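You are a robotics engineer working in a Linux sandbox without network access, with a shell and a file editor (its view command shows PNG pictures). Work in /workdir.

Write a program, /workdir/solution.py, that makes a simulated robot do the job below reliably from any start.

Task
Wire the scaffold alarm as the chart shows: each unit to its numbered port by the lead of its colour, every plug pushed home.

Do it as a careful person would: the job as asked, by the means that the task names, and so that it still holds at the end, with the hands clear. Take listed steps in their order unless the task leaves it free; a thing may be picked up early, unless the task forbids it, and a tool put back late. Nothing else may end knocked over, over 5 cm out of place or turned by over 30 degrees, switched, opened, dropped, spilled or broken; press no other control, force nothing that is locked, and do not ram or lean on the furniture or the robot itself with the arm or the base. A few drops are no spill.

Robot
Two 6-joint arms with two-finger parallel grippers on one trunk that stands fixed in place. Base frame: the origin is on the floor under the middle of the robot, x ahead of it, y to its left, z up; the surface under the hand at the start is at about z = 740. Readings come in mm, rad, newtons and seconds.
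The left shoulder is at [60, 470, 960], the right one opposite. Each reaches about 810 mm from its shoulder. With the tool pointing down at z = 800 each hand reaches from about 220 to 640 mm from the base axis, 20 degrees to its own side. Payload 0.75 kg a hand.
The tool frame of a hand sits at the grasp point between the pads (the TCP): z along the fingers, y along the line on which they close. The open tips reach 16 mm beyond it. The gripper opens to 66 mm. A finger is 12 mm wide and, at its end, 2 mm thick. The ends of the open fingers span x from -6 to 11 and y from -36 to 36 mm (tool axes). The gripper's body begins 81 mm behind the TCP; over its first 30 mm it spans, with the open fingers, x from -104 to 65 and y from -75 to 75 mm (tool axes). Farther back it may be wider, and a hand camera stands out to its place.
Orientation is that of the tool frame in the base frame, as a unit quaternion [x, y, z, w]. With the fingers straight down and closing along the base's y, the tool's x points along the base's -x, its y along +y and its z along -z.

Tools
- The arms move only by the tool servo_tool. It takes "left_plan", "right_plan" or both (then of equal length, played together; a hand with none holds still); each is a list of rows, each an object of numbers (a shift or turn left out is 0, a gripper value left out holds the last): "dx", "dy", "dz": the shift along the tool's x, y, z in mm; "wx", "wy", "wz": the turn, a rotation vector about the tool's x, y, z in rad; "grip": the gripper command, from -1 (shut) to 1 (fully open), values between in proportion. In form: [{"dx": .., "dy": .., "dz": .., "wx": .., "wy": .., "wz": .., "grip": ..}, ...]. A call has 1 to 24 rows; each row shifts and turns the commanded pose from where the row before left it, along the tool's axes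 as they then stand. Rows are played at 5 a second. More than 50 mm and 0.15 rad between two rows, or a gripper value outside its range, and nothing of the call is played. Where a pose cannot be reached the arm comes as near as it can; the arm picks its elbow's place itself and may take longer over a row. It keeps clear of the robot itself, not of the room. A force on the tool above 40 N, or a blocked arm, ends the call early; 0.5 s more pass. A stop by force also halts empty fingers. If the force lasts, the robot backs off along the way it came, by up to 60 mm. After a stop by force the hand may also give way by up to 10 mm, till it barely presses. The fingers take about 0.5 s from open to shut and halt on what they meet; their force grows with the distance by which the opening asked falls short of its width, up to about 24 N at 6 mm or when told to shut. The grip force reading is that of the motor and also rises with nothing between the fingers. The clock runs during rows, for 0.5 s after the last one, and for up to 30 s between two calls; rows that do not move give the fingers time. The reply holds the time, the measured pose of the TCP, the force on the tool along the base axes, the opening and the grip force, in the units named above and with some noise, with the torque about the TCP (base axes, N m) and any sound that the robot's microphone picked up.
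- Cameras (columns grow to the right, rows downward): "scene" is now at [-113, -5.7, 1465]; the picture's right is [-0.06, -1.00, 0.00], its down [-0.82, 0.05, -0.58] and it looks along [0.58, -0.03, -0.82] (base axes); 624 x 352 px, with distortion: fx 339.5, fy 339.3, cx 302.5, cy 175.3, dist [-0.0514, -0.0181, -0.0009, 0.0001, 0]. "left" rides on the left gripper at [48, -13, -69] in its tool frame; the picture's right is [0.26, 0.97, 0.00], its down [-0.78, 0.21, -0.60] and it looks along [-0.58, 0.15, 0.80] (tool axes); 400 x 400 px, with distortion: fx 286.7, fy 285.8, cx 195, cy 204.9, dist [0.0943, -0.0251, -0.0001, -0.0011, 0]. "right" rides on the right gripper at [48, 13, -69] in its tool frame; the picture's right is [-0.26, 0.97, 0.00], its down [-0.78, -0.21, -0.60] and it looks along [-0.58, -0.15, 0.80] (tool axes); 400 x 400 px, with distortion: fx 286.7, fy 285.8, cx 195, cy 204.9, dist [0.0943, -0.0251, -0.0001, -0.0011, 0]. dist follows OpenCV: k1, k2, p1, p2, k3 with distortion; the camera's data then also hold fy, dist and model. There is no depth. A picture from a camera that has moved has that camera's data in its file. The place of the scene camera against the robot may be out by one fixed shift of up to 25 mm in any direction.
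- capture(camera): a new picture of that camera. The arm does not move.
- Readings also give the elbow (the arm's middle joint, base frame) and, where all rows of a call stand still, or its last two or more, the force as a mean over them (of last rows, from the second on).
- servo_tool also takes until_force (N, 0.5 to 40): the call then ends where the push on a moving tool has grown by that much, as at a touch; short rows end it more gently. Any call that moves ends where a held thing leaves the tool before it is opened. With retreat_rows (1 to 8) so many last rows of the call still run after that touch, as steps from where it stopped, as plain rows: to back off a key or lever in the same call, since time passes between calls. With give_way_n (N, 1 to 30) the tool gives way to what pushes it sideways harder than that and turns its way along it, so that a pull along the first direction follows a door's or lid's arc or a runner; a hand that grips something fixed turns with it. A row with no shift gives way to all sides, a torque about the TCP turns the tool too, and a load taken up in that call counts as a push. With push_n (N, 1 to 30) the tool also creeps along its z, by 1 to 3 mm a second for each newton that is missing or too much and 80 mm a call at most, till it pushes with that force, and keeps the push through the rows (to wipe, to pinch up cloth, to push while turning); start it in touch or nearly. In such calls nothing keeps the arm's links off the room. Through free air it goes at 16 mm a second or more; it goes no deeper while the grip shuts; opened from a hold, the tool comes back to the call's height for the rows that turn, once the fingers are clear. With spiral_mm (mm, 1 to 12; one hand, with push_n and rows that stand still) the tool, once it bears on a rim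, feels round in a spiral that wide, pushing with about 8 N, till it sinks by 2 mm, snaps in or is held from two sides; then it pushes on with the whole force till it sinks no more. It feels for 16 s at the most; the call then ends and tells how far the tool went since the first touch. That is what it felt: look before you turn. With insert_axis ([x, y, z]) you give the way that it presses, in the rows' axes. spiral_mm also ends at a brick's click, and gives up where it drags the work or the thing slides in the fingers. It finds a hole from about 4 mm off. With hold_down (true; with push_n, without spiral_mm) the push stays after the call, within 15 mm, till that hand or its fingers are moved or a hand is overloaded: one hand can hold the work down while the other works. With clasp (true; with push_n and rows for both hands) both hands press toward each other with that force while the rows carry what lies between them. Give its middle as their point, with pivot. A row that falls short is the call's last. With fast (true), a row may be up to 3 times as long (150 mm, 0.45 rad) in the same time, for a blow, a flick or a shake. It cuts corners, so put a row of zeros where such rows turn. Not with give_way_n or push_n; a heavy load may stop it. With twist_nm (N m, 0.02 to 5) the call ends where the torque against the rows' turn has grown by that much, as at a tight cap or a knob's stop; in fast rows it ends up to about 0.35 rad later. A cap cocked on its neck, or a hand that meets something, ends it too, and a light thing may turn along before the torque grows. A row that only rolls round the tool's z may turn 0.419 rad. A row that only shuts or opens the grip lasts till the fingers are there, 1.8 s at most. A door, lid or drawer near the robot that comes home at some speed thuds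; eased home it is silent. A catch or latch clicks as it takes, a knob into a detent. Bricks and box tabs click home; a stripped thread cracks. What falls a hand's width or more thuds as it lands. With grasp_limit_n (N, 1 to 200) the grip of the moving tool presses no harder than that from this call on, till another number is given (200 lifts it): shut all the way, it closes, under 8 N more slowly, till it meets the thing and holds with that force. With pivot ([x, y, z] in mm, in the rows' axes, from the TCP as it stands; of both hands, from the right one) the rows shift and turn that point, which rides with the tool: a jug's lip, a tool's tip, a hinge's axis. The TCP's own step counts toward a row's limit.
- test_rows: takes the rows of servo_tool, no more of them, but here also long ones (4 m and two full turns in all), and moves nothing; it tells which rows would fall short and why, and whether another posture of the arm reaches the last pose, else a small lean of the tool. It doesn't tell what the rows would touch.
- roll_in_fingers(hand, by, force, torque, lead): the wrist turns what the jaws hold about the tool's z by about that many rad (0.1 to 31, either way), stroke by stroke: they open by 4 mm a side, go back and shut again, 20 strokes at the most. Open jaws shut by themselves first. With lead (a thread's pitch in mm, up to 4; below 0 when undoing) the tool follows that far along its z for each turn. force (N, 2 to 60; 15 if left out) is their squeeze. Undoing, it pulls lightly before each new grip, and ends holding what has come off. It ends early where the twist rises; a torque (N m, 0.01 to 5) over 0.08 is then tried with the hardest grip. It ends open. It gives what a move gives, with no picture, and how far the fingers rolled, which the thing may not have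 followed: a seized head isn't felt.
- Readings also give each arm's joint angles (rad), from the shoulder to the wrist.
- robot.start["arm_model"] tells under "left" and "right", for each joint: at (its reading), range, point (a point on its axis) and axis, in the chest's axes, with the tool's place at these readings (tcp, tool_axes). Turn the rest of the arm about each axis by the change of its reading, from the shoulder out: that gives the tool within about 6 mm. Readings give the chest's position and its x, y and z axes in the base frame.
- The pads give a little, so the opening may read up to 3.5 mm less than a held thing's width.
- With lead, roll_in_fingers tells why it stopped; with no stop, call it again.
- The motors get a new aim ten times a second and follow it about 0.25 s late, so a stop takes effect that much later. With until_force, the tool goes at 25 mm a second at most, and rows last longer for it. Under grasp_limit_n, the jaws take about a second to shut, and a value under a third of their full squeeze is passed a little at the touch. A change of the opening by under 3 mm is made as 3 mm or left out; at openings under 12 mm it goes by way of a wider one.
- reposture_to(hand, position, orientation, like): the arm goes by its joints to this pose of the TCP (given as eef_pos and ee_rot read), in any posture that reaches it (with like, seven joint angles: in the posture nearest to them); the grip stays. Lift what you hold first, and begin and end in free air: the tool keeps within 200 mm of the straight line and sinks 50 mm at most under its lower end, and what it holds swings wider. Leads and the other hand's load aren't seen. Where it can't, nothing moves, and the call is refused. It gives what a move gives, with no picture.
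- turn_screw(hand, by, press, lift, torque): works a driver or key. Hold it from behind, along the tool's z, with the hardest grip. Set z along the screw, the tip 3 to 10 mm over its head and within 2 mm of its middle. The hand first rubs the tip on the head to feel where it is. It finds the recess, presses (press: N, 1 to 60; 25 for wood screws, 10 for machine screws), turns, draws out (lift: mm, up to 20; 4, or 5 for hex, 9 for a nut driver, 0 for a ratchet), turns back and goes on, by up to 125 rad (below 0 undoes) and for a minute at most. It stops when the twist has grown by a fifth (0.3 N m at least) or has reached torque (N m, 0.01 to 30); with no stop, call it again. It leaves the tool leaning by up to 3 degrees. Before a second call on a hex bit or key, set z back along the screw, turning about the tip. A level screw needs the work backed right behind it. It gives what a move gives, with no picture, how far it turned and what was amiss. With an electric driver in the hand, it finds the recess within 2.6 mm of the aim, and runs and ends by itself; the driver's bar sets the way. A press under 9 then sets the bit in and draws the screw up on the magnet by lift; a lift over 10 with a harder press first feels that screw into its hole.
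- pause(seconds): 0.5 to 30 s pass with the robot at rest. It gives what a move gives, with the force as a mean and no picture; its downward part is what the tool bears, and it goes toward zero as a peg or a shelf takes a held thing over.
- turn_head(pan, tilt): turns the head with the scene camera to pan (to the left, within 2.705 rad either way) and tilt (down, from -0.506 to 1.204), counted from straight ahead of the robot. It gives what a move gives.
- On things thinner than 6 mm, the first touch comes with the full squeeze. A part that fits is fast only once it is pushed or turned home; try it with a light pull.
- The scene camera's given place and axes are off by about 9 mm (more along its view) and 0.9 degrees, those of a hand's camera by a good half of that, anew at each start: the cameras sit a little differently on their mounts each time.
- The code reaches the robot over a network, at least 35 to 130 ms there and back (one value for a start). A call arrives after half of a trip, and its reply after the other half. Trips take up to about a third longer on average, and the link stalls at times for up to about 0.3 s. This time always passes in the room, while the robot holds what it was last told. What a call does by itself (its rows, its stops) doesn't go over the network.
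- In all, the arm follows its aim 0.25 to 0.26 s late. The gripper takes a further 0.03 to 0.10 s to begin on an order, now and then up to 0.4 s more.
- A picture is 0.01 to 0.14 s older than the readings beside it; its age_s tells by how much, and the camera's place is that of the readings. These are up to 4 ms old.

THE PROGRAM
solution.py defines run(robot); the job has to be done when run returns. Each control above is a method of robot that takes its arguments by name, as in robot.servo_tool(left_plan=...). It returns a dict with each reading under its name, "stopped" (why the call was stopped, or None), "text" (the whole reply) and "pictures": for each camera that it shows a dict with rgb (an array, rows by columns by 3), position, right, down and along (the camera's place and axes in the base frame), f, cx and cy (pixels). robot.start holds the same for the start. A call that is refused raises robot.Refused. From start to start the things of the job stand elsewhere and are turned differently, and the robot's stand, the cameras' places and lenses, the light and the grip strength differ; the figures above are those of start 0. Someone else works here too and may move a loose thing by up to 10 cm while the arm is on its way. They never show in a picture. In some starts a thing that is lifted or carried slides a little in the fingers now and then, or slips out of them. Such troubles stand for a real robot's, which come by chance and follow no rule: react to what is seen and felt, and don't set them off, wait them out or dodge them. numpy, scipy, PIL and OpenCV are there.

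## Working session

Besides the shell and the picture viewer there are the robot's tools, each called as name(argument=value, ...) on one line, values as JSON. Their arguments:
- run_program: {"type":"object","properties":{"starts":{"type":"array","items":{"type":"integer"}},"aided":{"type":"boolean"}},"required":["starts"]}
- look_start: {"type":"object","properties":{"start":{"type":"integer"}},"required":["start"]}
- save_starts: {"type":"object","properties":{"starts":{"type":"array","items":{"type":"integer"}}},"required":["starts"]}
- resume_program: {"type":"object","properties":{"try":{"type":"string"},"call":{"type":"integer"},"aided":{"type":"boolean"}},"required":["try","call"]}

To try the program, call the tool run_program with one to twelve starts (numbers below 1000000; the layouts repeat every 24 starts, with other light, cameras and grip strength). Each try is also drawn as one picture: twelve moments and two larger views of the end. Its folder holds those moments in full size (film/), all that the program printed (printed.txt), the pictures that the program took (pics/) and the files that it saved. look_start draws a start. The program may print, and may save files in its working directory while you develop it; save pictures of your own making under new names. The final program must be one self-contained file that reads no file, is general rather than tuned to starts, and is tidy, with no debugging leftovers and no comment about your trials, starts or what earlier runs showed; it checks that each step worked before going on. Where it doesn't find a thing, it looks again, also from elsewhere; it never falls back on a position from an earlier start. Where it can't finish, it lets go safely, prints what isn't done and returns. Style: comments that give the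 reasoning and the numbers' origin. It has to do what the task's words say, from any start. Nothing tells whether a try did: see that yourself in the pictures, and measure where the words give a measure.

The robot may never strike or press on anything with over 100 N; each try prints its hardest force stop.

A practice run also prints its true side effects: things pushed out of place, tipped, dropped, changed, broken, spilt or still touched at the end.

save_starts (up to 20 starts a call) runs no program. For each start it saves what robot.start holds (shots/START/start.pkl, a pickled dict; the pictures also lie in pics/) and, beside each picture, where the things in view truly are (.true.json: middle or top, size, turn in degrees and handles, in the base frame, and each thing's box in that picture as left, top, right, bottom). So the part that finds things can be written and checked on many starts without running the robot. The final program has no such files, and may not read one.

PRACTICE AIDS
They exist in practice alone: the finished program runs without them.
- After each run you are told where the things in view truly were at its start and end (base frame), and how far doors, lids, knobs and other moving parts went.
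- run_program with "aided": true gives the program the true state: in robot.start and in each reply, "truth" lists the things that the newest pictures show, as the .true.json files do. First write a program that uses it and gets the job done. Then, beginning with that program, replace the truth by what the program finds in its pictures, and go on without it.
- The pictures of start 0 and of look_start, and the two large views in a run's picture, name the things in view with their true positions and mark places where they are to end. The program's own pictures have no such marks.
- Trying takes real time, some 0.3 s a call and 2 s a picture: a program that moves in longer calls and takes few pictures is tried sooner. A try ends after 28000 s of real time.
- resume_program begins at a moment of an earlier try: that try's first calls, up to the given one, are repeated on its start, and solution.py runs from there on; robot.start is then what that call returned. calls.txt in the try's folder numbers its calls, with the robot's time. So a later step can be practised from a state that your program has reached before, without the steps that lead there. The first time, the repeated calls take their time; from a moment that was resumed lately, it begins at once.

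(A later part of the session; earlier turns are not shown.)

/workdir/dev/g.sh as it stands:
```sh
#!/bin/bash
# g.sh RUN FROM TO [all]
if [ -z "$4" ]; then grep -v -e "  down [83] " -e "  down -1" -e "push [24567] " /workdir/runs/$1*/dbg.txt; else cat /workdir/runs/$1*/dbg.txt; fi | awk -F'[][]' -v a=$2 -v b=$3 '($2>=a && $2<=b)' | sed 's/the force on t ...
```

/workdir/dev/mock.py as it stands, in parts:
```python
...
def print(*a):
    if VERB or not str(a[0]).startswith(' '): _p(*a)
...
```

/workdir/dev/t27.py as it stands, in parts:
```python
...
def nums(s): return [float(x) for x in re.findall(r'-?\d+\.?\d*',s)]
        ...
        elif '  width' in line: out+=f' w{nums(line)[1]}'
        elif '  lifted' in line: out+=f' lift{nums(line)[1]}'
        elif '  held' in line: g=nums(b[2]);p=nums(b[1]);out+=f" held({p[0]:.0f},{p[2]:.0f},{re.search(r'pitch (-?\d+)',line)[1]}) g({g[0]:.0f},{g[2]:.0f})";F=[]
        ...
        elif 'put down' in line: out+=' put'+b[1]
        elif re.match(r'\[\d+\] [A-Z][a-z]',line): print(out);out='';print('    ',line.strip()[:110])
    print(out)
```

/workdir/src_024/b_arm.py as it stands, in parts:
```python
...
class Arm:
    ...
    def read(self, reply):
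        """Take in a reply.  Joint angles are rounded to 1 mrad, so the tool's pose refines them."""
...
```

run_program(starts=[480,482,485,486,488,489,490,491,492,493,494,495])

```text
start 480: the program ran to its end; ended at 1174 s after 764 calls; force stops 19, the hardest at 40 N; side effects: none; picture: runs/024_start480/film.png
truly, at the start (base frame, mm): red lead middle [471.0, 91.0, 743.0]; red plug middle [469.0, 272.0, 746.0], turned -43.0 degrees; red plug middle [472.0, -91.0, 746.0], turned -41.0 degrees; white lead middle [277.0, 168.0, 743.0]; white plug middle [265.0, 350.0, 746.0], turned -41.0 degrees; white plug middle [289.0, -13.0, 746.0], turned -44.0 degrees; orange lead middle [416.0, 124.0, 745.0]; orange plug middle [427.0, 304.0, 746.0], turned 7.0 degrees; orange plug middle [403.0, -56.0, 746.0], turned -167.0 degrees; blue lead middle [395.0, 223.0, 745.0]; blue plug middle [331.0, 394.0, 746.0], turned 9.0 degrees; blue plug middle [472.0, 61.0, 747.0], turned 116.0 degrees; green lead middle [335.0, -317.0, 743.0]; green plug middle [332.0, -135.0, 746.0], turned -44.0 degrees; green plug middle [337.0, -498.0, 746.0], turned -47.0 degrees; purple lead middle [447.0, -303.0, 743.0]
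truly, at the end (base frame, mm): red lead middle [416.0, 135.0, 761.0]; red plug middle [485.0, 284.0, 776.0], turned 90.0 degrees; red plug middle [486.0, 27.0, 776.0], turned 84.0 degrees; white lead middle [414.0, 83.0, 776.0]; white plug middle [486.0, 220.0, 777.0], turned -180.0 degrees; white plug middle [486.0, -46.0, 776.0], turned -81.0 degrees; orange lead middle [415.0, 54.0, 764.0]; orange plug middle [486.0, 155.0, 776.0], turned 79.0 degrees; orange plug middle [487.0, -10.0, 776.0], turned 92.0 degrees; blue lead middle [402.0, -15.0, 762.0]; blue plug middle [487.0, 90.0, 776.0], turned 175.0 degrees; blue plug middle [487.0, -118.0, 776.0], turned 124.0 degrees; green lead middle [402.0, -191.0, 763.0]; green plug middle [487.0, -82.0, 776.0], turned 101.0 degrees; green plug middle [486.0, -290.0, 775.0], turned 100.0 degrees; purple lead middle [397.0, -278.0, 757.0]
[269] Trying again: the black plug didn't go into LAMP
[338] Trying again: the blue plug is no longer where it was
[409] Trying again: the left hand did not get where it was sent
[411] Letting go where the hand is: the left hand did not get where it was sent
[437] Trying again: stopped in row 9 (right hand): the force on the tool passed its limit at 40 N (the readings are from after the
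[438] Letting go where the hand is: stopped in row 8 (right hand): the force on the tool passed its limit at 40 N (the readings are from after the
[764] All sixteen plugs are home.
[764] cpu 130 pics 98

start 482: the program ran to its end; ended at 1156 s after 771 calls; force stops 0; side effects: none; picture: runs/024_start482/film.png
truly, at the start (base frame, mm): red lead middle [345.0, 204.0, 743.0]; red plug middle [337.0, 385.0, 746.0], turned -41.0 degrees; red plug middle [353.0, 22.0, 746.0], turned -40.0 degrees; white lead middle [386.0, 289.0, 745.0]; white plug middle [360.0, 469.0, 746.0], turned 100.0 degrees; white plug middle [408.0, 109.0, 746.0], turned -84.0 degrees; orange lead middle [395.0, 122.0, 743.0]; orange plug middle [372.0, 297.0, 746.0], turned 75.0 degrees; orange plug middle [412.0, -64.0, 746.0], turned 49.0 degrees; blue lead middle [275.0, 220.0, 743.0]; blue plug middle [287.0, 401.0, 746.0], turned -48.0 degrees; blue plug middle [263.0, 39.0, 746.0], turned -50.0 degrees; green lead middle [281.0, -209.0, 743.0]; green plug middle [270.0, -27.0, 746.0], turned 3.0 degrees; green plug middle [275.0, -391.0, 746.0], turned -10.0 degrees; purple lead middle [381.0, -284.0, 743.0]
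truly, at the end (base frame, mm): red lead middle [366.0, 201.0, 756.0]; red plug middle [436.0, 334.0, 776.0], turned 90.0 degrees; red plug middle [436.0, 76.0, 776.0], turned -61.0 degrees; white lead middle [367.0, 145.0, 762.0]; white plug middle [435.0, 269.0, 776.0], turned -87.0 degrees; white plug middle [436.0, 4.0, 776.0], turned 88.0 degrees; orange lead middle [379.0, 117.0, 768.0]; orange plug middle [436.0, 205.0, 777.0], turned 115.0 degrees; orange plug middle [436.0, 40.0, 775.0], turned 150.0 degrees; blue lead middle [352.0, 30.0, 765.0]; blue plug middle [436.0, 140.0, 776.0], turned -177.0 degrees; blue plug middle [437.0, -68.0, 776.0], turned 90.0 degrees; green lead middle [374.0, -148.0, 789.0]; green plug middle [436.0, -33.0, 776.0], turned 138.0 degrees; green plug middle [437.0, -240.0, 776.0], turned 91.0 degrees; purple lead middle [347.0, -226.0, 757.0]
[125] Trying again: the fingers didn't close on the red plug
[194] Trying again: the white plug didn't go into SIREN
[385] Trying again: the black plug is stuck
[637] Trying again: the yellow plug sits badly in the fingers
[718] The plug in BEACON is not home.
[771] All sixteen plugs are home.
[771] cpu 127 pics 103

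start 485: the program ran to its end; ended at 1027 s after 673 calls; force stops 1, the hardest at 40 N; side effects: none; picture: runs/024_start485/film.png
truly, at the start (base frame, mm): red lead middle [385.0, 223.0, 743.0]; red plug middle [378.0, 404.0, 746.0], turned -47.0 degrees; red plug middle [391.0, 41.0, 746.0], turned -44.0 degrees; white lead middle [265.0, 222.0, 743.0]; white plug middle [267.0, 404.0, 746.0], turned -45.0 degrees; white plug middle [264.0, 40.0, 746.0], turned -48.0 degrees; orange lead middle [437.0, 197.0, 743.0]; orange plug middle [437.0, 378.0, 746.0], turned -45.0 degrees; orange plug middle [436.0, 15.0, 746.0], turned -46.0 degrees; blue lead middle [342.0, 161.0, 743.0]; blue plug middle [353.0, 343.0, 746.0], turned -43.0 degrees; blue plug middle [331.0, -20.0, 746.0], turned -50.0 degrees; green lead middle [350.0, -327.0, 744.0]; green plug middle [355.0, -146.0, 747.0], turned -86.0 degrees; green plug middle [350.0, -508.0, 746.0], turned -82.0 degrees; purple lead middle [456.0, -317.0, 743.0]
truly, at the end (base frame, mm): red lead middle [416.0, 197.0, 762.0]; red plug middle [487.0, 335.0, 776.0], turned 90.0 degrees; red plug middle [486.0, 76.0, 776.0], turned 34.0 degrees; white lead middle [415.0, 133.0, 772.0]; white plug middle [486.0, 270.0, 777.0], turned 102.0 degrees; white plug middle [487.0, 4.0, 776.0], turned 90.0 degrees; orange lead middle [402.0, 125.0, 764.0]; orange plug middle [486.0, 205.0, 776.0], turned 105.0 degrees; orange plug middle [486.0, 40.0, 776.0], turned 90.0 degrees; blue lead middle [401.0, 32.0, 764.0]; blue plug middle [487.0, 140.0, 776.0], turned -122.0 degrees; blue plug middle [486.0, -68.0, 776.0], turned -84.0 degrees; green lead middle [402.0, -140.0, 760.0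]; green plug middle [487.0, -32.0, 776.0], turned 89.0 degrees; green plug middle [487.0, -240.0, 776.0], turned 91.0 degrees; purple lead middle [399.0, -223.0, 756.0]
[415] Trying again: the black plug sits badly in the fingers
[624] The plug in CAMERA is not home.
[673] All sixteen plugs are home.
[673] cpu 116 pics 92

start 486: the program ran to its end; ended at 1111 s after 702 calls; force stops 0; side effects: none; picture: runs/024_start486/film.png
truly, at the start (base frame, mm): red lead middle [394.0, 257.0, 743.0]; red plug middle [434.0, 435.0, 746.0], turned -42.0 degrees; red plug middle [393.0, 74.0, 746.0], turned 25.0 degrees; white lead middle [286.0, 141.0, 743.0]; white plug middle [301.0, 322.0, 746.0], turned -49.0 degrees; white plug middle [272.0, -40.0, 746.0], turned -52.0 degrees; orange lead middle [434.0, 154.0, 743.0]; orange plug middle [420.0, 335.0, 746.0], turned -48.0 degrees; orange plug middle [448.0, -28.0, 746.0], turned -41.0 degrees; blue lead middle [436.0, 173.0, 744.0]; blue plug middle [460.0, 353.0, 746.0], turned -17.0 degrees; blue plug middle [401.0, -5.0, 746.0], turned -73.0 degrees; green lead middle [353.0, -273.0, 743.0]; green plug middle [354.0, -91.0, 746.0], turned -45.0 degrees; green plug middle [352.0, -454.0, 746.0], turned -48.0 degrees; purple lead middle [466.0, -309.0, 743.0]
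truly, at the end (base frame, mm): red lead middle [414.0, 205.0, 758.0]; red plug middle [487.0, 335.0, 776.0], turned 90.0 degrees; red plug middle [486.0, 77.0, 776.0], turned 82.0 degrees; white lead middle [413.0, 133.0, 771.0]; white plug middle [487.0, 270.0, 776.0], turned 90.0 degrees; white plug middle [486.0, 4.0, 777.0], turned 74.0 degrees; orange lead middle [442.0, 105.0, 778.0]; orange plug middle [486.0, 205.0, 777.0], turned 114.0 degrees; orange plug middle [486.0, 40.0, 776.0], turned 100.0 degrees; blue lead middle [403.0, 40.0, 760.0]; blue plug middle [486.0, 140.0, 776.0], turned 112.0 degrees; blue plug middle [487.0, -68.0, 776.0], turned -90.0 degrees; green lead middle [396.0, -144.0, 764.0]; green plug middle [486.0, -33.0, 776.0], turned 95.0 degrees; green plug middle [487.0, -240.0, 776.0], turned 96.0 degrees; purple lead middle [419.0, -236.0, 764.0]
[256] Trying again: the black plug sits badly in the fingers
[319] Trying again: the orange plug is no longer where it was
[442] Trying again: the black plug sits badly in the fingers
[511] Trying again: the black plug sits badly in the fingers
[532] Trying again: the fingers didn't close on the black plug
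[545] Trying again: the black plug sits badly in the fingers
[702] All sixteen plugs are home.
[702] cpu 146 pics 98

start 488: the program ran to its end; ended at 1016 s after 646 calls; force stops 13, the hardest at 53 N; side effects: none; picture: runs/024_start488/film.png
truly, at the start (base frame, mm): red lead middle [437.0, 234.0, 743.0]; red plug middle [447.0, 415.0, 746.0], turned -48.0 degrees; red plug middle [426.0, 52.0, 746.0], turned -46.0 degrees; white lead middle [336.0, 204.0, 743.0]; white plug middle [321.0, 386.0, 746.0], turned -40.0 degrees; white plug middle [351.0, 23.0, 746.0], turned -43.0 degrees; orange lead middle [511.0, 292.0, 743.0]; orange plug middle [524.0, 473.0, 746.0], turned -49.0 degrees; orange plug middle [497.0, 110.0, 746.0], turned -50.0 degrees; blue lead middle [385.0, 224.0, 743.0]; blue plug middle [374.0, 406.0, 746.0], turned -41.0 degrees; blue plug middle [395.0, 43.0, 746.0], turned -43.0 degrees; green lead middle [414.0, -306.0, 743.0]; green plug middle [406.0, -124.0, 746.0], turned -42.0 degrees; green plug middle [422.0, -488.0, 746.0], turned -45.0 degrees; purple lead middle [525.0, -171.0, 743.0]
truly, at the end (base frame, mm): red lead middle [466.0, 249.0, 757.0]; red plug middle [536.0, 385.0, 775.0], turned 83.0 degrees; red plug middle [537.0, 126.0, 776.0], turned 91.0 degrees; white lead middle [462.0, 184.0, 763.0]; white plug middle [537.0, 320.0, 776.0], turned 88.0 degrees; white plug middle [537.0, 54.0, 776.0], turned 75.0 degrees; orange lead middle [453.0, 176.0, 762.0]; orange plug middle [537.0, 255.0, 776.0], turned 89.0 degrees; orange plug middle [537.0, 90.0, 776.0], turned 94.0 degrees; blue lead middle [452.0, 82.0, 760.0]; blue plug middle [537.0, 190.0, 776.0], turned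 84.0 degrees; blue plug middle [537.0, -18.0, 776.0], turned 92.0 degrees; green lead middle [455.0, -86.0, 756.0]; green plug middle [535.0, 19.0, 775.0], turned 83.0 degrees; green plug middle [537.0, -190.0, 776.0], turned 93.0 degrees; purple lead middle [467.0, -148.0, 751.0]
[164] Trying again: stopped in row 4 (right hand): the force on the tool passed its limit at 40 N (the readings are from after the
[172] Trying again: stopped in row 4 (right hand): the force on the tool passed its limit at 40 N (the readings are from after the
[189] Trying again: no clear way for the right hand
[189] Letting go where the hand is: no clear way for the right hand
[197] Trying again: stopped in row 4 (right hand): the force on the tool passed its limit at 40 N (the readings are from after the
[202] Trying again: stopped in row 3 (right hand): the force on the tool passed its limit at 42 N (the readings are from after the
[274] Trying again: stopped in row 4 (right hand): the force on the tool passed its limit at 40 N (the readings are from after the
[291] Trying again: no clear way for the right hand
[291] Letting go where the hand is: no clear way for the right hand
[406] Trying again: stopped in row 3 (right hand): the force on the tool passed its limit at 53 N (the readings are from after the
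[449] Trying again: the purple plug can't be taken where it lies
[489] Trying again: stopped in row 11 (right hand): the held thing left the tool; the commanded pose is now the measured one
[625] Trying again: the purple plug can't be taken where it lies
[627] Trying again: the purple plug can't be taken where it lies
[629] Trying again: the purple plug can't be taken where it lies
[631] Trying again: the purple plug can't be taken where it lies
[646] Not done: purple into port 7
[646] cpu 131 pics 90

start 489: the program ran to its end; ended at 868 s after 532 calls; force stops 0; side effects: none; picture: runs/024_start489/film.png
truly, at the start (base frame, mm): red lead middle [469.0, 254.0, 743.0]; red plug middle [471.0, 436.0, 746.0], turned -45.0 degrees; red plug middle [468.0, 72.0, 746.0], turned -43.0 degrees; white lead middle [275.0, 214.0, 743.0]; white plug middle [268.0, 396.0, 746.0], turned -43.0 degrees; white plug middle [281.0, 33.0, 746.0], turned -46.0 degrees; orange lead middle [411.0, 201.0, 743.0]; orange plug middle [430.0, 381.0, 746.0], turned -51.0 degrees; orange plug middle [392.0, 20.0, 746.0], turned -51.0 degrees; blue lead middle [363.0, 309.0, 743.0]; blue plug middle [407.0, 486.0, 746.0], turned -58.0 degrees; blue plug middle [319.0, 133.0, 746.0], turned -60.0 degrees; green lead middle [337.0, -246.0, 743.0]; green plug middle [346.0, -64.0, 746.0], turned -54.0 degrees; green plug middle [329.0, -427.0, 746.0], turned -51.0 degrees; purple lead middle [458.0, -269.0, 743.0]
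truly, at the end (base frame, mm): red lead middle [420.0, 251.0, 756.0]; red plug middle [486.0, 385.0, 775.0], turned 84.0 degrees; red plug middle [486.0, 126.0, 777.0], turned 6.0 degrees; white lead middle [415.0, 183.0, 769.0]; white plug middle [486.0, 320.0, 776.0], turned 94.0 degrees; white plug middle [486.0, 54.0, 777.0], turned 63.0 degrees; orange lead middle [396.0, 171.0, 757.0]; orange plug middle [487.0, 255.0, 776.0], turned 89.0 degrees; orange plug middle [487.0, 90.0, 776.0], turned 63.0 degrees; blue lead middle [403.0, 81.0, 759.0]; blue plug middle [486.0, 190.0, 776.0], turned 100.0 degrees; blue plug middle [487.0, -18.0, 776.0], turned 91.0 degrees; green lead middle [401.0, -90.0, 768.0]; green plug middle [487.0, 18.0, 776.0], turned 90.0 degrees; green plug middle [487.0, -190.0, 776.0], turned 93.0 degrees; purple lead middle [396.0, -176.0, 760.0]
[532] All sixteen plugs are home.
[532] cpu 112 pics 71

start 490: the program ran to its end; ended at 1447 s after 886 calls; force stops 2, the hardest at 48 N; side effects: none; picture: runs/024_start490/film.png
truly, at the start (base frame, mm): red lead middle [460.0, 219.0, 743.0]; red plug middle [460.0, 400.0, 746.0], turned -44.0 degrees; red plug middle [460.0, 36.0, 746.0], turned -42.0 degrees; white lead middle [336.0, 122.0, 743.0]; white plug middle [293.0, 298.0, 746.0], turned -24.0 degrees; white plug middle [380.0, -54.0, 746.0], turned -27.0 degrees; orange lead middle [429.0, 114.0, 743.0]; orange plug middle [419.0, 296.0, 746.0], turned -42.0 degrees; orange plug middle [439.0, -67.0, 746.0], turned -42.0 degrees; blue lead middle [335.0, 75.0, 755.0]; blue plug middle [324.0, 255.0, 748.0], turned -164.0 degrees; blue plug middle [306.0, -103.0, 746.0], turned -18.0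 degrees; green lead middle [466.0, -391.0, 747.0]; green plug middle [474.0, -208.0, 746.0], turned -157.0 degrees; green plug middle [472.0, -571.0, 746.0], turned -31.0 degrees; purple lead middle [448.0, -312.0, 743.0]
truly, at the end (base frame, mm): red lead middle [415.0, 151.0, 761.0]; red plug middle [487.0, 285.0, 776.0], turned 90.0 degrees; red plug middle [487.0, 26.0, 776.0], turned 92.0 degrees; white lead middle [416.0, 78.0, 761.0]; white plug middle [487.0, 220.0, 776.0], turned 90.0 degrees; white plug middle [486.0, -45.0, 776.0], turned -95.0 degrees; orange lead middle [405.0, 73.0, 757.0]; orange plug middle [487.0, 155.0, 776.0], turned 79.0 degrees; orange plug middle [487.0, -10.0, 776.0], turned 91.0 degrees; blue lead middle [411.0, 8.0, 762.0]; blue plug middle [486.0, 90.0, 775.0], turned 161.0 degrees; blue plug middle [487.0, -118.0, 776.0], turned -33.0 degrees; green lead middle [456.0, -207.0, 774.0]; green plug middle [487.0, -82.0, 776.0], turned 163.0 degrees; green plug middle [486.0, -290.0, 777.0], turned -100.0 degrees; purple lead middle [439.0, -281.0, 764.0]
[60] Trying again: the green plug sits badly in the fingers
[194] Trying again: the green plug sits badly in the fingers
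[273] Trying again: the black plug didn't go into LAMP
[441] Trying again: the yellow plug is no longer where it was
[571] Trying again: the green plug didn't go into MOTION
[572] Letting go where the hand is: stopped in row 12 (right hand): the force on the tool passed its limit at 48 N (the readings are from after th
[607] Trying again: the green plug has slipped out
[624] Trying again: the fingers didn't close on the green plug
[708] Trying again: the fingers didn't close on the green plug
[765] Trying again: the fingers didn't close on the green plug
[771] Trying again: the green plug is no longer where it was
[782] Trying again: the fingers didn't close on the green plug
[795] Trying again: the fingers didn't close on the green plug
[813] Trying again: the green plug sits badly in the fingers
[829] Trying again: the fingers didn't close on the green plug
[886] All sixteen plugs are home.
[886] cpu 141 pics 115

start 491: the program ran to its end; ended at 948 s after 641 calls; force stops 0; side effects: none; picture: runs/024_start491/film.png
truly, at the start (base frame, mm): red lead middle [441.0, 181.0, 743.0]; red plug middle [445.0, 362.0, 746.0], turned -46.0 degrees; red plug middle [438.0, -1.0, 746.0], turned -43.0 degrees; white lead middle [342.0, 215.0, 743.0]; white plug middle [344.0, 397.0, 746.0], turned -45.0 degrees; white plug middle [340.0, 34.0, 746.0], turned -49.0 degrees; orange lead middle [505.0, 197.0, 743.0]; orange plug middle [488.0, 377.0, 746.0], turned -39.0 degrees; orange plug middle [523.0, 15.0, 746.0], turned -40.0 degrees; blue lead middle [405.0, 143.0, 743.0]; blue plug middle [408.0, 325.0, 746.0], turned -45.0 degrees; blue plug middle [403.0, -39.0, 746.0], turned -47.0 degrees; green lead middle [385.0, -341.0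, 743.0]; green plug middle [400.0, -161.0, 746.0], turned -41.0 degrees; green plug middle [385.0, -522.0, 746.0], turned -59.0 degrees; purple lead middle [501.0, -258.0, 743.0]
truly, at the end (base frame, mm): red lead middle [466.0, 196.0, 761.0]; red plug middle [536.0, 335.0, 776.0], turned 93.0 degrees; red plug middle [537.0, 77.0, 776.0], turned 90.0 degrees; white lead middle [464.0, 132.0, 772.0]; white plug middle [536.0, 270.0, 777.0], turned 115.0 degrees; white plug middle [536.0, 4.0, 776.0], turned 83.0 degrees; orange lead middle [450.0, 133.0, 761.0]; orange plug middle [536.0, 205.0, 776.0], turned 105.0 degrees; orange plug middle [537.0, 40.0, 776.0], turned 91.0 degrees; blue lead middle [451.0, 32.0, 764.0]; blue plug middle [537.0, 140.0, 776.0], turned -110.0 degrees; blue plug middle [537.0, -68.0, 776.0], turned -92.0 degrees; green lead middle [452.0, -141.0, 762.0]; green plug middle [537.0, -32.0, 776.0], turned 90.0 degrees; green plug middle [537.0, -240.0, 776.0], turned 90.0 degrees; purple lead middle [447.0, -226.0, 756.0]
[391] Trying again: the black plug sits badly in the fingers
[641] All sixteen plugs are home.
[641] cpu 106 pics 80

start 492: the program ran to its end; ended at 1171 s after 753 calls; force stops 0; side effects: none; picture: runs/024_start492/film.png
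truly, at the start (base frame, mm): red lead middle [463.0, 312.0, 745.0]; red plug middle [505.0, 501.0, 746.0], turned 66.0 degrees; red plug middle [459.0, 140.0, 746.0], turned -89.0 degrees; white lead middle [290.0, 249.0, 743.0]; white plug middle [269.0, 429.0, 746.0], turned -38.0 degrees; white plug middle [310.0, 68.0, 746.0], turned -41.0 degrees; orange lead middle [438.0, 251.0, 743.0]; orange plug middle [464.0, 431.0, 746.0], turned -53.0 degrees; orange plug middle [411.0, 71.0, 746.0], turned -54.0 degrees; blue lead middle [362.0, 230.0, 743.0]; blue plug middle [359.0, 411.0, 746.0], turned -43.0 degrees; blue plug middle [366.0, 48.0, 746.0], turned -45.0 degrees; green lead middle [344.0, -221.0, 743.0]; green plug middle [347.0, -39.0, 746.0], turned -46.0 degrees; green plug middle [341.0, -403.0, 746.0], turned -49.0 degrees; purple lead middle [430.0, -295.0, 744.0]
truly, at the end (base frame, mm): red lead middle [409.0, 243.0, 765.0]; red plug middle [487.0, 385.0, 776.0], turned 89.0 degrees; red plug middle [487.0, 126.0, 776.0], turned 97.0 degrees; white lead middle [415.0, 184.0, 769.0]; white plug middle [486.0, 320.0, 775.0], turned 76.0 degrees; white plug middle [487.0, 54.0, 776.0], turned 88.0 degrees; orange lead middle [400.0, 172.0, 761.0]; orange plug middle [487.0, 255.0, 776.0], turned 90.0 degrees; orange plug middle [487.0, 90.0, 776.0], turned -38.0 degrees; blue lead middle [402.0, 82.0, 762.0]; blue plug middle [486.0, 190.0, 776.0], turned 99.0 degrees; blue plug middle [486.0, -18.0, 775.0], turned 95.0 degrees; green lead middle [400.0, -91.0, 767.0]; green plug middle [486.0, 18.0, 776.0], turned 88.0 degrees; green plug middle [487.0, -190.0, 776.0], turned 90.0 degrees; purple lead middle [393.0, -192.0, 757.0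]
[224] Trying again: the black plug didn't go into LAMP
[251] Trying again: the black plug sits badly in the fingers
[354] Trying again: the red plug sits badly in the fingers
[701] The plug in GATE is not home.
[753] All sixteen plugs are home.
[753] cpu 148 pics 109

start 493: the program ran to its end; ended at 902 s after 537 calls; force stops 4, the hardest at 40 N; side effects: none; picture: runs/024_start493/film.png
truly, at the start (base frame, mm): red lead middle [438.0, 236.0, 743.0]; red plug middle [435.0, 417.0, 746.0], turned -43.0 degrees; red plug middle [441.0, 54.0, 746.0], turned -41.0 degrees; white lead middle [346.0, 247.0, 743.0]; white plug middle [341.0, 429.0, 746.0], turned -43.0 degrees; white plug middle [351.0, 65.0, 746.0], turned -46.0 degrees; orange lead middle [504.0, 259.0, 743.0]; orange plug middle [513.0, 441.0, 746.0], turned -48.0 degrees; orange plug middle [495.0, 78.0, 746.0], turned -48.0 degrees; blue lead middle [379.0, 279.0, 743.0]; blue plug middle [372.0, 460.0, 746.0], turned -42.0 degrees; blue plug middle [387.0, 97.0, 746.0], turned -44.0 degrees; green lead middle [389.0, -275.0, 743.0]; green plug middle [408.0, -94.0, 746.0], turned -47.0 degrees; green plug middle [399.0, -453.0, 746.0], turned -39.0 degrees; purple lead middle [529.0, -292.0, 743.0]
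truly, at the end (base frame, mm): red lead middle [466.0, 247.0, 757.0]; red plug middle [537.0, 385.0, 776.0], turned 90.0 degrees; red plug middle [537.0, 126.0, 776.0], turned 159.0 degrees; white lead middle [467.0, 183.0, 768.0]; white plug middle [536.0, 320.0, 775.0], turned 81.0 degrees; white plug middle [536.0, 54.0, 776.0], turned 90.0 degrees; orange lead middle [451.0, 182.0, 757.0]; orange plug middle [537.0, 255.0, 776.0], turned 91.0 degrees; orange plug middle [537.0, 90.0, 776.0], turned 94.0 degrees; blue lead middle [452.0, 82.0, 761.0]; blue plug middle [536.0, 190.0, 775.0], turned 72.0 degrees; blue plug middle [536.0, -17.0, 776.0], turned 88.0 degrees; green lead middle [451.0, -88.0, 761.0]; green plug middle [536.0, 18.0, 776.0], turned 88.0 degrees; green plug middle [537.0, -190.0, 776.0], turned 91.0 degrees; purple lead middle [447.0, -175.0, 755.0]
[283] Trying again: the black plug is no longer where it was
[437] Trying again: the left hand did not get where it was sent
[537] All sixteen plugs are home.
[537] cpu 117 pics 75

start 494: the program ran to its end; ended at 834 s after 511 calls; force stops 0; side effects: none; picture: runs/024_start494/film.png
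truly, at the start (base frame, mm): red lead middle [379.0, 215.0, 743.0]; red plug middle [384.0, 396.0, 746.0], turned -46.0 degrees; red plug middle [374.0, 33.0, 746.0], turned -44.0 degrees; white lead middle [309.0, 269.0, 743.0]; white plug middle [305.0, 451.0, 746.0], turned -44.0 degrees; white plug middle [312.0, 87.0, 746.0], turned -47.0 degrees; orange lead middle [468.0, 224.0, 743.0]; orange plug middle [475.0, 405.0, 746.0], turned -47.0 degrees; orange plug middle [462.0, 42.0, 746.0], turned -47.0 degrees; blue lead middle [342.0, 235.0, 743.0]; blue plug middle [342.0, 417.0, 746.0], turned -45.0 degrees; blue plug middle [342.0, 53.0, 746.0], turned -47.0 degrees; green lead middle [309.0, -162.0, 743.0]; green plug middle [268.0, 16.0, 746.0], turned 32.0 degrees; green plug middle [326.0, -342.0, 746.0], turned -9.0 degrees; purple lead middle [457.0, -249.0, 743.0]
truly, at the end (base frame, mm): red lead middle [416.0, 250.0, 757.0]; red plug middle [487.0, 385.0, 776.0], turned 92.0 degrees; red plug middle [487.0, 126.0, 776.0], turned 72.0 degrees; white lead middle [415.0, 183.0, 769.0]; white plug middle [486.0, 320.0, 776.0], turned 96.0 degrees; white plug middle [486.0, 54.0, 777.0], turned 75.0 degrees; orange lead middle [405.0, 170.0, 761.0]; orange plug middle [487.0, 255.0, 776.0], turned 91.0 degrees; orange plug middle [486.0, 90.0, 776.0], turned -125.0 degrees; blue lead middle [403.0, 82.0, 760.0]; blue plug middle [487.0, 190.0, 776.0], turned 89.0 degrees; blue plug middle [486.0, -18.0, 776.0], turned 89.0 degrees; green lead middle [399.0, -92.0, 766.0]; green plug middle [487.0, 18.0, 776.0], turned 92.0 degrees; green plug middle [487.0, -190.0, 776.0], turned 84.0 degrees; purple lead middle [397.0, -176.0, 757.0]
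[511] All sixteen plugs are home.
[511] cpu 100 pics 69

start 495: the program ran to its end; ended at 822 s after 526 calls; force stops 1, the hardest at 40 N; side effects: none; picture: runs/024_start495/film.png
truly, at the start (base frame, mm): red lead middle [384.0, 318.0, 743.0]; red plug middle [385.0, 499.0, 746.0], turned -45.0 degrees; red plug middle [383.0, 136.0, 746.0], turned -42.0 degrees; white lead middle [264.0, 160.0, 743.0]; white plug middle [263.0, 341.0, 746.0], turned -40.0 degrees; white plug middle [268.0, -21.0, 746.0], turned -50.0 degrees; orange lead middle [425.0, 270.0, 743.0]; orange plug middle [430.0, 452.0, 746.0], turned -46.0 degrees; orange plug middle [421.0, 88.0, 746.0], turned -47.0 degrees; blue lead middle [307.0, 242.0, 744.0]; blue plug middle [342.0, 420.0, 746.0], turned -74.0 degrees; blue plug middle [279.0, 65.0, 747.0], turned -94.0 degrees; green lead middle [330.0, -119.0, 743.0]; green plug middle [333.0, 60.0, 746.0], turned -60.0 degrees; green plug middle [334.0, -298.0, 746.0], turned -52.0 degrees; purple lead middle [451.0, -196.0, 743.0]
truly, at the end (base frame, mm): red lead middle [415.0, 297.0, 759.0]; red plug middle [486.0, 435.0, 776.0], turned 93.0 degrees; red plug middle [487.0, 176.0, 776.0], turned -93.0 degrees; white lead middle [415.0, 234.0, 768.0]; white plug middle [486.0, 370.0, 776.0], turned 91.0 degrees; white plug middle [486.0, 104.0, 777.0], turned 16.0 degrees; orange lead middle [401.0, 233.0, 758.0]; orange plug middle [486.0, 305.0, 776.0], turned 92.0 degrees; orange plug middle [487.0, 140.0, 776.0], turned -103.0 degrees; blue lead middle [402.0, 132.0, 762.0]; blue plug middle [487.0, 240.0, 776.0], turned 87.0 degrees; blue plug middle [487.0, 32.0, 776.0], turned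 87.0 degrees; green lead middle [402.0, -41.0, 763.0]; green plug middle [487.0, 68.0, 776.0], turned -81.0 degrees; green plug middle [487.0, -140.0, 776.0], turned -11.0 degrees; purple lead middle [397.0, -124.0, 757.0]
[526] All sixteen plugs are home.
[526] cpu 99 pics 68
```

```bash
cd /workdir; grep swept runs/024_start488/dbg.txt | sed 's/\.0//g; s/, 0\.[0-9]*)/)/g; s/[][]//g'; python3 dev/t27.py 024_start488 | cut -c1-130 | grep -A1 -i -e pur -e trying -e letting; dev/g.sh 024_start488 154 204 all
```

```text
49 swept {'red': (-124, 53, -96), (-103, 414, 88), 'orange': (-26, 472, 85, 11), (-52, 108, -92), 'white': (-199, 24, -87), (-229, 387, 84), 'green': (-127, -487, -89), (-143, -124, 93), 'blue': (-154, 43, -89), (-176, 406, 95), 'yellow': (-160, -466, -82), (-215, -104, 98), 'purple': (-24, 11, 89), (-24, -352, -92), 'black': (-42, -488, -79), (-104, -133, 98)}
  49 pur CAMERA  r (-24,-352,6) -92 c1.8 s14 t24 r16 | w12.1 held(0,0,1) g(-4,4) home@22
  76 bla port 8  r (-104,-133,6) 98 c0.2 s0 t24 r0 | slid@22 w12.1 held(1,-1,-2) g(-7,6) home@22
--
 159 pur port 7  r (-20,7,6) 58 c3.3 s0 t32 r-24 |
     [164] Trying again: stopped in row 4 (right hand): the force on the tool passed its limit at 40 N (the reading
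 166 pur port 7  r (-20,6,7) 53 c3.6 s0 t36 r-24 |
     [172] Trying again: stopped in row 4 (right hand): the force on the tool passed its limit at 40 N (the reading
 174 pur port 7  r (-20,5,7) 53 c3.6 s0 t28 r-24 | slid@22 w12.0
     [189] Trying again: no clear way for the right hand

     [189] Letting go where the hand is: no clear way for the right hand
 193 pur port 7  r (-19,8,6) 56 c4.2 s0 t40 r-24 |
     [197] Trying again: stopped in row 4 (right hand): the force on the tool passed its limit at 40 N (the reading
 197 pur port 7  r (-20,7,8) 50 c4.1 s0 t32 r-24 |
     [202] Trying again: stopped in row 3 (right hand): the force on the tool passed its limit at 42 N (the reading
 207 bla LAMP    r (-65,-411,6) -67 c0.6 s0 t32 r0 | w11.9 held(1,1,0) g(-2,-0) miss@7 held(0,-0,0) g(-2,-0) home@12
--
 269 pur port 7  r (-20,7,7) 51 c3.7 s0 t40 r-24 |
     [274] Trying again: stopped in row 4 (right hand): the force on the tool passed its limit at 40 N (the reading
 276 pur port 7  r (-20,7,7) 52 c3.8 s0 t36 r-24 | slid@18 w12.1
     [291] Trying again: no clear way for the right hand

     [291] Letting go where the hand is: no clear way for the right hand
 293 ora port 2  l (-52,108,6) -92 c0.6 s0 t24 r8 | w12.0 held(-0,0,1) g(-2,4) home@18
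--
 400 pur port 7  r (-21,9,7) 52 c3.3 s0 t28 r-16 |
     [406] Trying again: stopped in row 3 (right hand): the force on the tool passed its limit at 53 N (the reading
 408 blu port 5  l (-154,43,7) -89 c1.9 s0 t36 r0 | w11.9 held(-0,-1,-1) g(-2,2) miss@7! held(-0,0,1) g(-2,2) home@12
     [449] Trying again: the purple plug can't be taken where it lies
 451 blu KEYPAD  l (-174,250,7) 90 c0.2 s0 t24 r0 | w12.0 held(0,-0,-1) g(-4,3) home@18
--
     [489] Trying again: stopped in row 11 (right hand): the held thing left the tool; the commanded pose is now th
 496 yel GATE    r (-162,-451,6) -86 c0.4 s0 t28 r0 | w11.9 held(-1,1,3) g(0,4) home@22
--
     [625] Trying again: the purple plug can't be taken where it lies

     [627] Trying again: the purple plug can't be taken where it lies

     [629] Trying again: the purple plug can't be taken where it lies

     [631] Trying again: the purple plug can't be taken where it lies

     [646] Not done: purple into port 7

[154]    work 22 0 [ 9.6 19.1 35.8] [-33. -10.  -0.] snap 
[155]    home [28. 24.]
[159]    search purple [-23.8  11.2   1.6] 0.62 [([-20.0, 7.0], 58, 0.81)]
[159] PLUG purple port 7 [-20.   7.   6.] 58 0.81 right cost 3.28 ytr [ 58.  32. -24.]
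[161]    seen [-19.7   5.7   6.6] 53 0.84 [-0.02  0.01  1.  ]
[162]    landing -3.0 21.0
[164] Trying again: stopped in row 4 (right hand): 40N
[166] PLUG purple port 7 [-20.   6.   7.] 53 0.84 right cost 3.64 ytr [ 53.  36. -24.]
[168]    seen [-20.3   5.2   6.8] 53 0.83 [-0.03  0.05  1.  ]
[169]    landing -6.0 21.0
[171]    above 17 [ 1.2  1.6 22.3]
[172] Trying again: stopped in row 4 (right hand): 40N
[174] PLUG purple port 7 [-20.   5.   7.] 53 0.83 right cost 3.61 ytr [ 53.  28. -24.]
[176]    seen [-19.8   5.7   6.6] 53 0.86 [-0.02  0.    1.  ]
[177]    landing -27.0 21.0
[179]    above 17 [-3.2  1.1  9.8]
[180]    down 8 [1.  0.  8.3] 2
[181]    down 3 [-0.8 -0.7  2.5] 0
[182]    down -1 [ 0.7 -0.   0.9] 4
[184]    slid in [-2.2 -0.7  3.6] [-10. -12.   5.]
[186]    down 2 [-1.2  0.1  2.2] 1
[187]    down -1 [-0.5 -0.1  1.5] 3
[188]    down -4 [1.6 0.3 1.5] 6
[189]    width 12.0 F [-10. -12.  10.]
[189] Trying again: no clear way for the right hand
[189] Letting go where the hand is: no clear way for the right hand
[193]    search purple [-20.1   5.9   1.6] 0.62 [([-19.0, 8.0], 56, 0.82)]
[193] PLUG purple port 7 [-19.   8.   6.] 56 0.82 right cost 4.17 ytr [ 56.  40. -24.]
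[195]    seen [-19.9   7.    7.9] 50 0.86 [-0.14 -0.03  0.99]
[196]    landing 0.0 21.0
[197] Trying again: stopped in row 4 (right hand): 40N
[197] PLUG purple port 7 [-20.   7.   8.] 50 0.86 right cost 4.06 ytr [ 50.  32. -24.]
[199]    seen [-19.7   6.8   7.2] 51 0.84 [-0.04  0.01  1.  ]
[200]    landing -3.0 21.0
[202] Trying again: stopped in row 3 (right hand): 40N
```

```bash
cd /workdir && grep -c "can't be taken" runs/0{14,16,21,24}*/dbg.txt | grep -v ':0'; sed -i 's/elif m:=re.search(r.  (home|jammed|missed|slid) .,line)/elif m:=re.search(r"  (home|jammed|missed|slid) \\[",line)/' dev/t27.py; python3 - <<'E'
p='/workdir/dev/t27.py';s=open(p).read()
s=s.replace("        elif '  lifted'","        elif '  landing' in line and nums(line)[1]!=-3: out+=f' L{nums(line)[1]:.0f}'\n        elif '  drawn back' in line: out+=' back'\n        elif '  lifted'")
s=s.replace("print(out);out='';print('    ',line.strip()[:110])","print(out,'>>',line.strip().replace('Trying again: ','')[:60]);out=''")
open(p,'w').write(s)
E
python3 dev/t27.py 024_start4[89] | grep -e runs -e " bla " | sed 's/held/h/g; s/miss@7/m/g' | cut -c1-190
```

```text
runs/016_start162/dbg.txt:10
runs/024_start488/dbg.txt:5
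runs/024_start480
  90 bla port 8  r (-90,-111,6) 91 c0.3 s0 t24 r0 | L0 w11.9 h(0,-1,-1) g(0,3) home@18
 149 bla LAMP    r (-88,-409,8) -76 c0.5 s0 t24 r0 | w11.9 h(0,-4,-2) g(-5,1) m h(-1,2,5) g(-4,1) slid@29!!!!! h(1,2,5) g(-5,1) m h(0,1,2) g(-5,1) jamm@29!!!! h(0,3,11) g(-5,3) slant4 jamm@3
 276 bla LAMP    r (-85,-364,7) 38 c1.1 s0 t20 r8 | L-6 w11.9 h(-0,-2,-3) g(-4,2) m h(-0,-0,-1) g(-4,2) home@18
runs/024_start482
 265 bla port 8  r (-131,-71,6) 95 c0.5 s0 t24 r8 | w12.1 h(2,0,0) g(-5,4) home@22
 321 bla LAMP    r (-99,-406,8) -86 c0.5 s0 t24 r0 | w12.1 h(1,1,1) g(-5,-3) m h(0,0,1) g(-5,-3) m h(-0,1,2) g(-5,-4) m h(6,-7,-23) g(-10,-10) slid@18 >> [385] the black plug is stuck
 391 bla LAMP    r (-115,-314,6) -30 c1.0 s0 t36 r0 | L-6 w12.1 h(1,-0,-1) g(-6,2) home@18
runs/024_start485
 358 bla LAMP    r (-105,-321,6) -76 c0.6 s0 t24 r0 | w11.8 h(-0,-0,0) g(-5,-3) m h(-0,0,0) g(-5,-3) m h(-0,-0,0) g(-4,-3) m h(-10,8,12) g(4,-7) >> [415] the black plug sits badly in the fin
 424 bla port 8  r (-167,-82,7) 67 c0.8 s0 t20 r8 | w12.0 h(2,-0,-3) g(-4,2) home@22
 452 bla LAMP    r (-68,-371,6) -45 c0.7 s0 t24 r-8 | L-6 w12.0 h(1,2,1) g(-6,4) home@22
runs/024_start486
 214 bla port 8  r (-112,-29,7) 91 c0.5 s0 t24 r0 | w12.0 h(-1,0,1) g(1,3) m h(0,-0,0) g(0,3) m h(1,-0,0) g(-0,3) m h(0,8,28) g(-1,6) >> [256] the black plug sits badly in the fingers
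 429 bla LAMP    r (-86,-306,7) -83 c0.5 s0 t24 r0 | w12.1 h(-6,-1,-3) g(3,-1) >> [442] the black plug sits badly in the fingers
 451 bla LAMP    r (-161,-394,6) -80 c0.7 s0 t24 r0 | L-6 w12.0 h(2,0,-1) g(-8,1) home@18
 479 bla port 8  r (-70,-97,16) 42 c0.7 s0 t11 r0 | L-6 w12.0 back h(-7,-7,-18) g(1,4) m h(-0,0,1) g(1,4) m h(-4,0,3) g(5,5) >> [511] the black plug sits badly in the fingers
 517 bla port 8  r (-113,-133,9) -7 c0.5 s0 t13 r0 | L-21 w6.2 >> [532] the fingers didn't close on the black plug
 536 bla port 8  r (-89,-149,6) -39 c0.4 s0 t20 r0 | L0 w13.8 >> [545] the black plug sits badly in the fingers
 553 bla port 8  r (-100,-143,9) -38 c0.6 s0 t20 r-8 | w12.0 h(-0,-3,-5) g(-2,4) home@22
runs/024_start488
  76 bla port 8  r (-104,-133,6) 98 c0.2 s0 t24 r0 | L-12 w12.1 h(1,-1,-2) g(-7,6) home@22
 207 bla LAMP    r (-65,-411,6) -67 c0.6 s0 t32 r0 | w11.9 h(1,1,0) g(-2,-0) m h(0,-0,0) g(-2,-0) home@12
runs/024_start489
 189 bla port 8  r (-97,-139,7) 100 c0.2 s0 t24 r0 | L0 w12.0 h(1,1,1) g(-1,2) home@18
 253 bla LAMP    r (-20,-426,7) -67 c3.8 s0 t20 r24 | w12.0 h(1,-0,-1) g(-4,5) home@18
runs/024_start490
 147 bla port 8  r (-124,-61,6) 87 c0.5 s0 t24 r8 | w12.0 h(2,-0,-1) g(-5,4) home@22
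 226 bla LAMP    r (-145,-416,7) -100 c0.5 s0 t20 r0 | w12.0 h(2,-0,-2) g(-3,-6) slid@12 h(-0,0,1) g(-3,-6) slid@22 >> [273] the black plug didn't go into LAMP
 280 bla LAMP    r (-134,-372,6) 12 c1.6 s0 t36 r8 | L-6 w16.0 w11.8 h(-0,-1,-2) g(-5,7) m h(0,1,2) g(-5,7) home@18
runs/024_start491
 267 bla port 8  r (-104,-17,7) 87 c0.2 s0 t24 r0 | L-21 w12.2 back h(0,-6,-13) g(-7,1) home@18
 329 bla LAMP    r (-133,-394,6) -79 c0.5 s0 t24 r0 | w12.2 h(-0,1,2) g(-4,-4) m h(0,1,3) g(-4,-4) m h(-1,-3,-6) g(-4,-3) slid@12 h(-9,10,24) g(2,-4) >> [391] the black plug sits badly in th
 397 bla LAMP    r (-82,-391,6) -51 c0.6 s0 t24 r0 | L-6 w12.2 h(-0,-0,-2) g(-6,2) home@18
runs/024_start492
  75 bla port 8  r (-99,-51,6) 99 c0.2 s0 t24 r0 | w12.1 h(4,1,3) g(-6,2) home@22
 138 bla LAMP    r (-41,-362,7) -45 c0.4 s0 t20 r0 | w12.1 h(1,3,4) g(-4,-4) m h(0,0,1) g(-4,-4) m h(-0,0,0) g(-4,-4) m h(2,0,-15) g(-4,-12) m h(0,0,1) g(-5,-12) m h(0,-0,0) g(-5,-12) m h(0,
 230 bla LAMP    r (-159,-357,6) -47 c0.6 s0 t24 r0 | L-12 w12.1 h(11,-3,-23) g(-14,-13) >> [251] the black plug sits badly in the fingers
 261 bla LAMP    r (-158,-354,6) -43 c0.5 s0 t28 r0 | L-15 w12.1 h(-4,6,2) g(-4,-3) home@29
runs/024_start493
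 279 bla LAMP    r (-74,-352,6) -119 c1.1 s0 t16 r8 | >> [283] the black plug is no longer where it was
 351 bla port 8  r (-191,-66,6) 146 c0.2 s0 t24 r0 | L12 w11.9 h(4,-1,-6) g(-4,4) home@22
 383 bla LAMP    r (-167,-348,6) -134 c0.8 s0 t20 r-8 | L-6 w11.9 back h(0,-0,-1) g(-8,4) home@22
runs/024_start494
 134 bla port 8  r (-119,-54,6) 95 c0.2 s0 t24 r0 | w11.8 h(0,0,2) g(-3,4) home@22
 188 bla LAMP    r (-93,-393,7) -63 c0.4 s0 t24 r0 | w11.8 h(1,-1,-2) g(-5,2) home@22
runs/024_start495
  74 bla port 8  r (-136,-83,7) 92 c0.2 s0 t24 r0 | L-6 w12.0 h(1,-0,-2) g(-6,1) home@18
 127 bla LAMP    r (-134,-403,8) -88 c0.3 s0 t24 r0 | w11.7 h(2,-0,-2) g(-6,0) home@12
```

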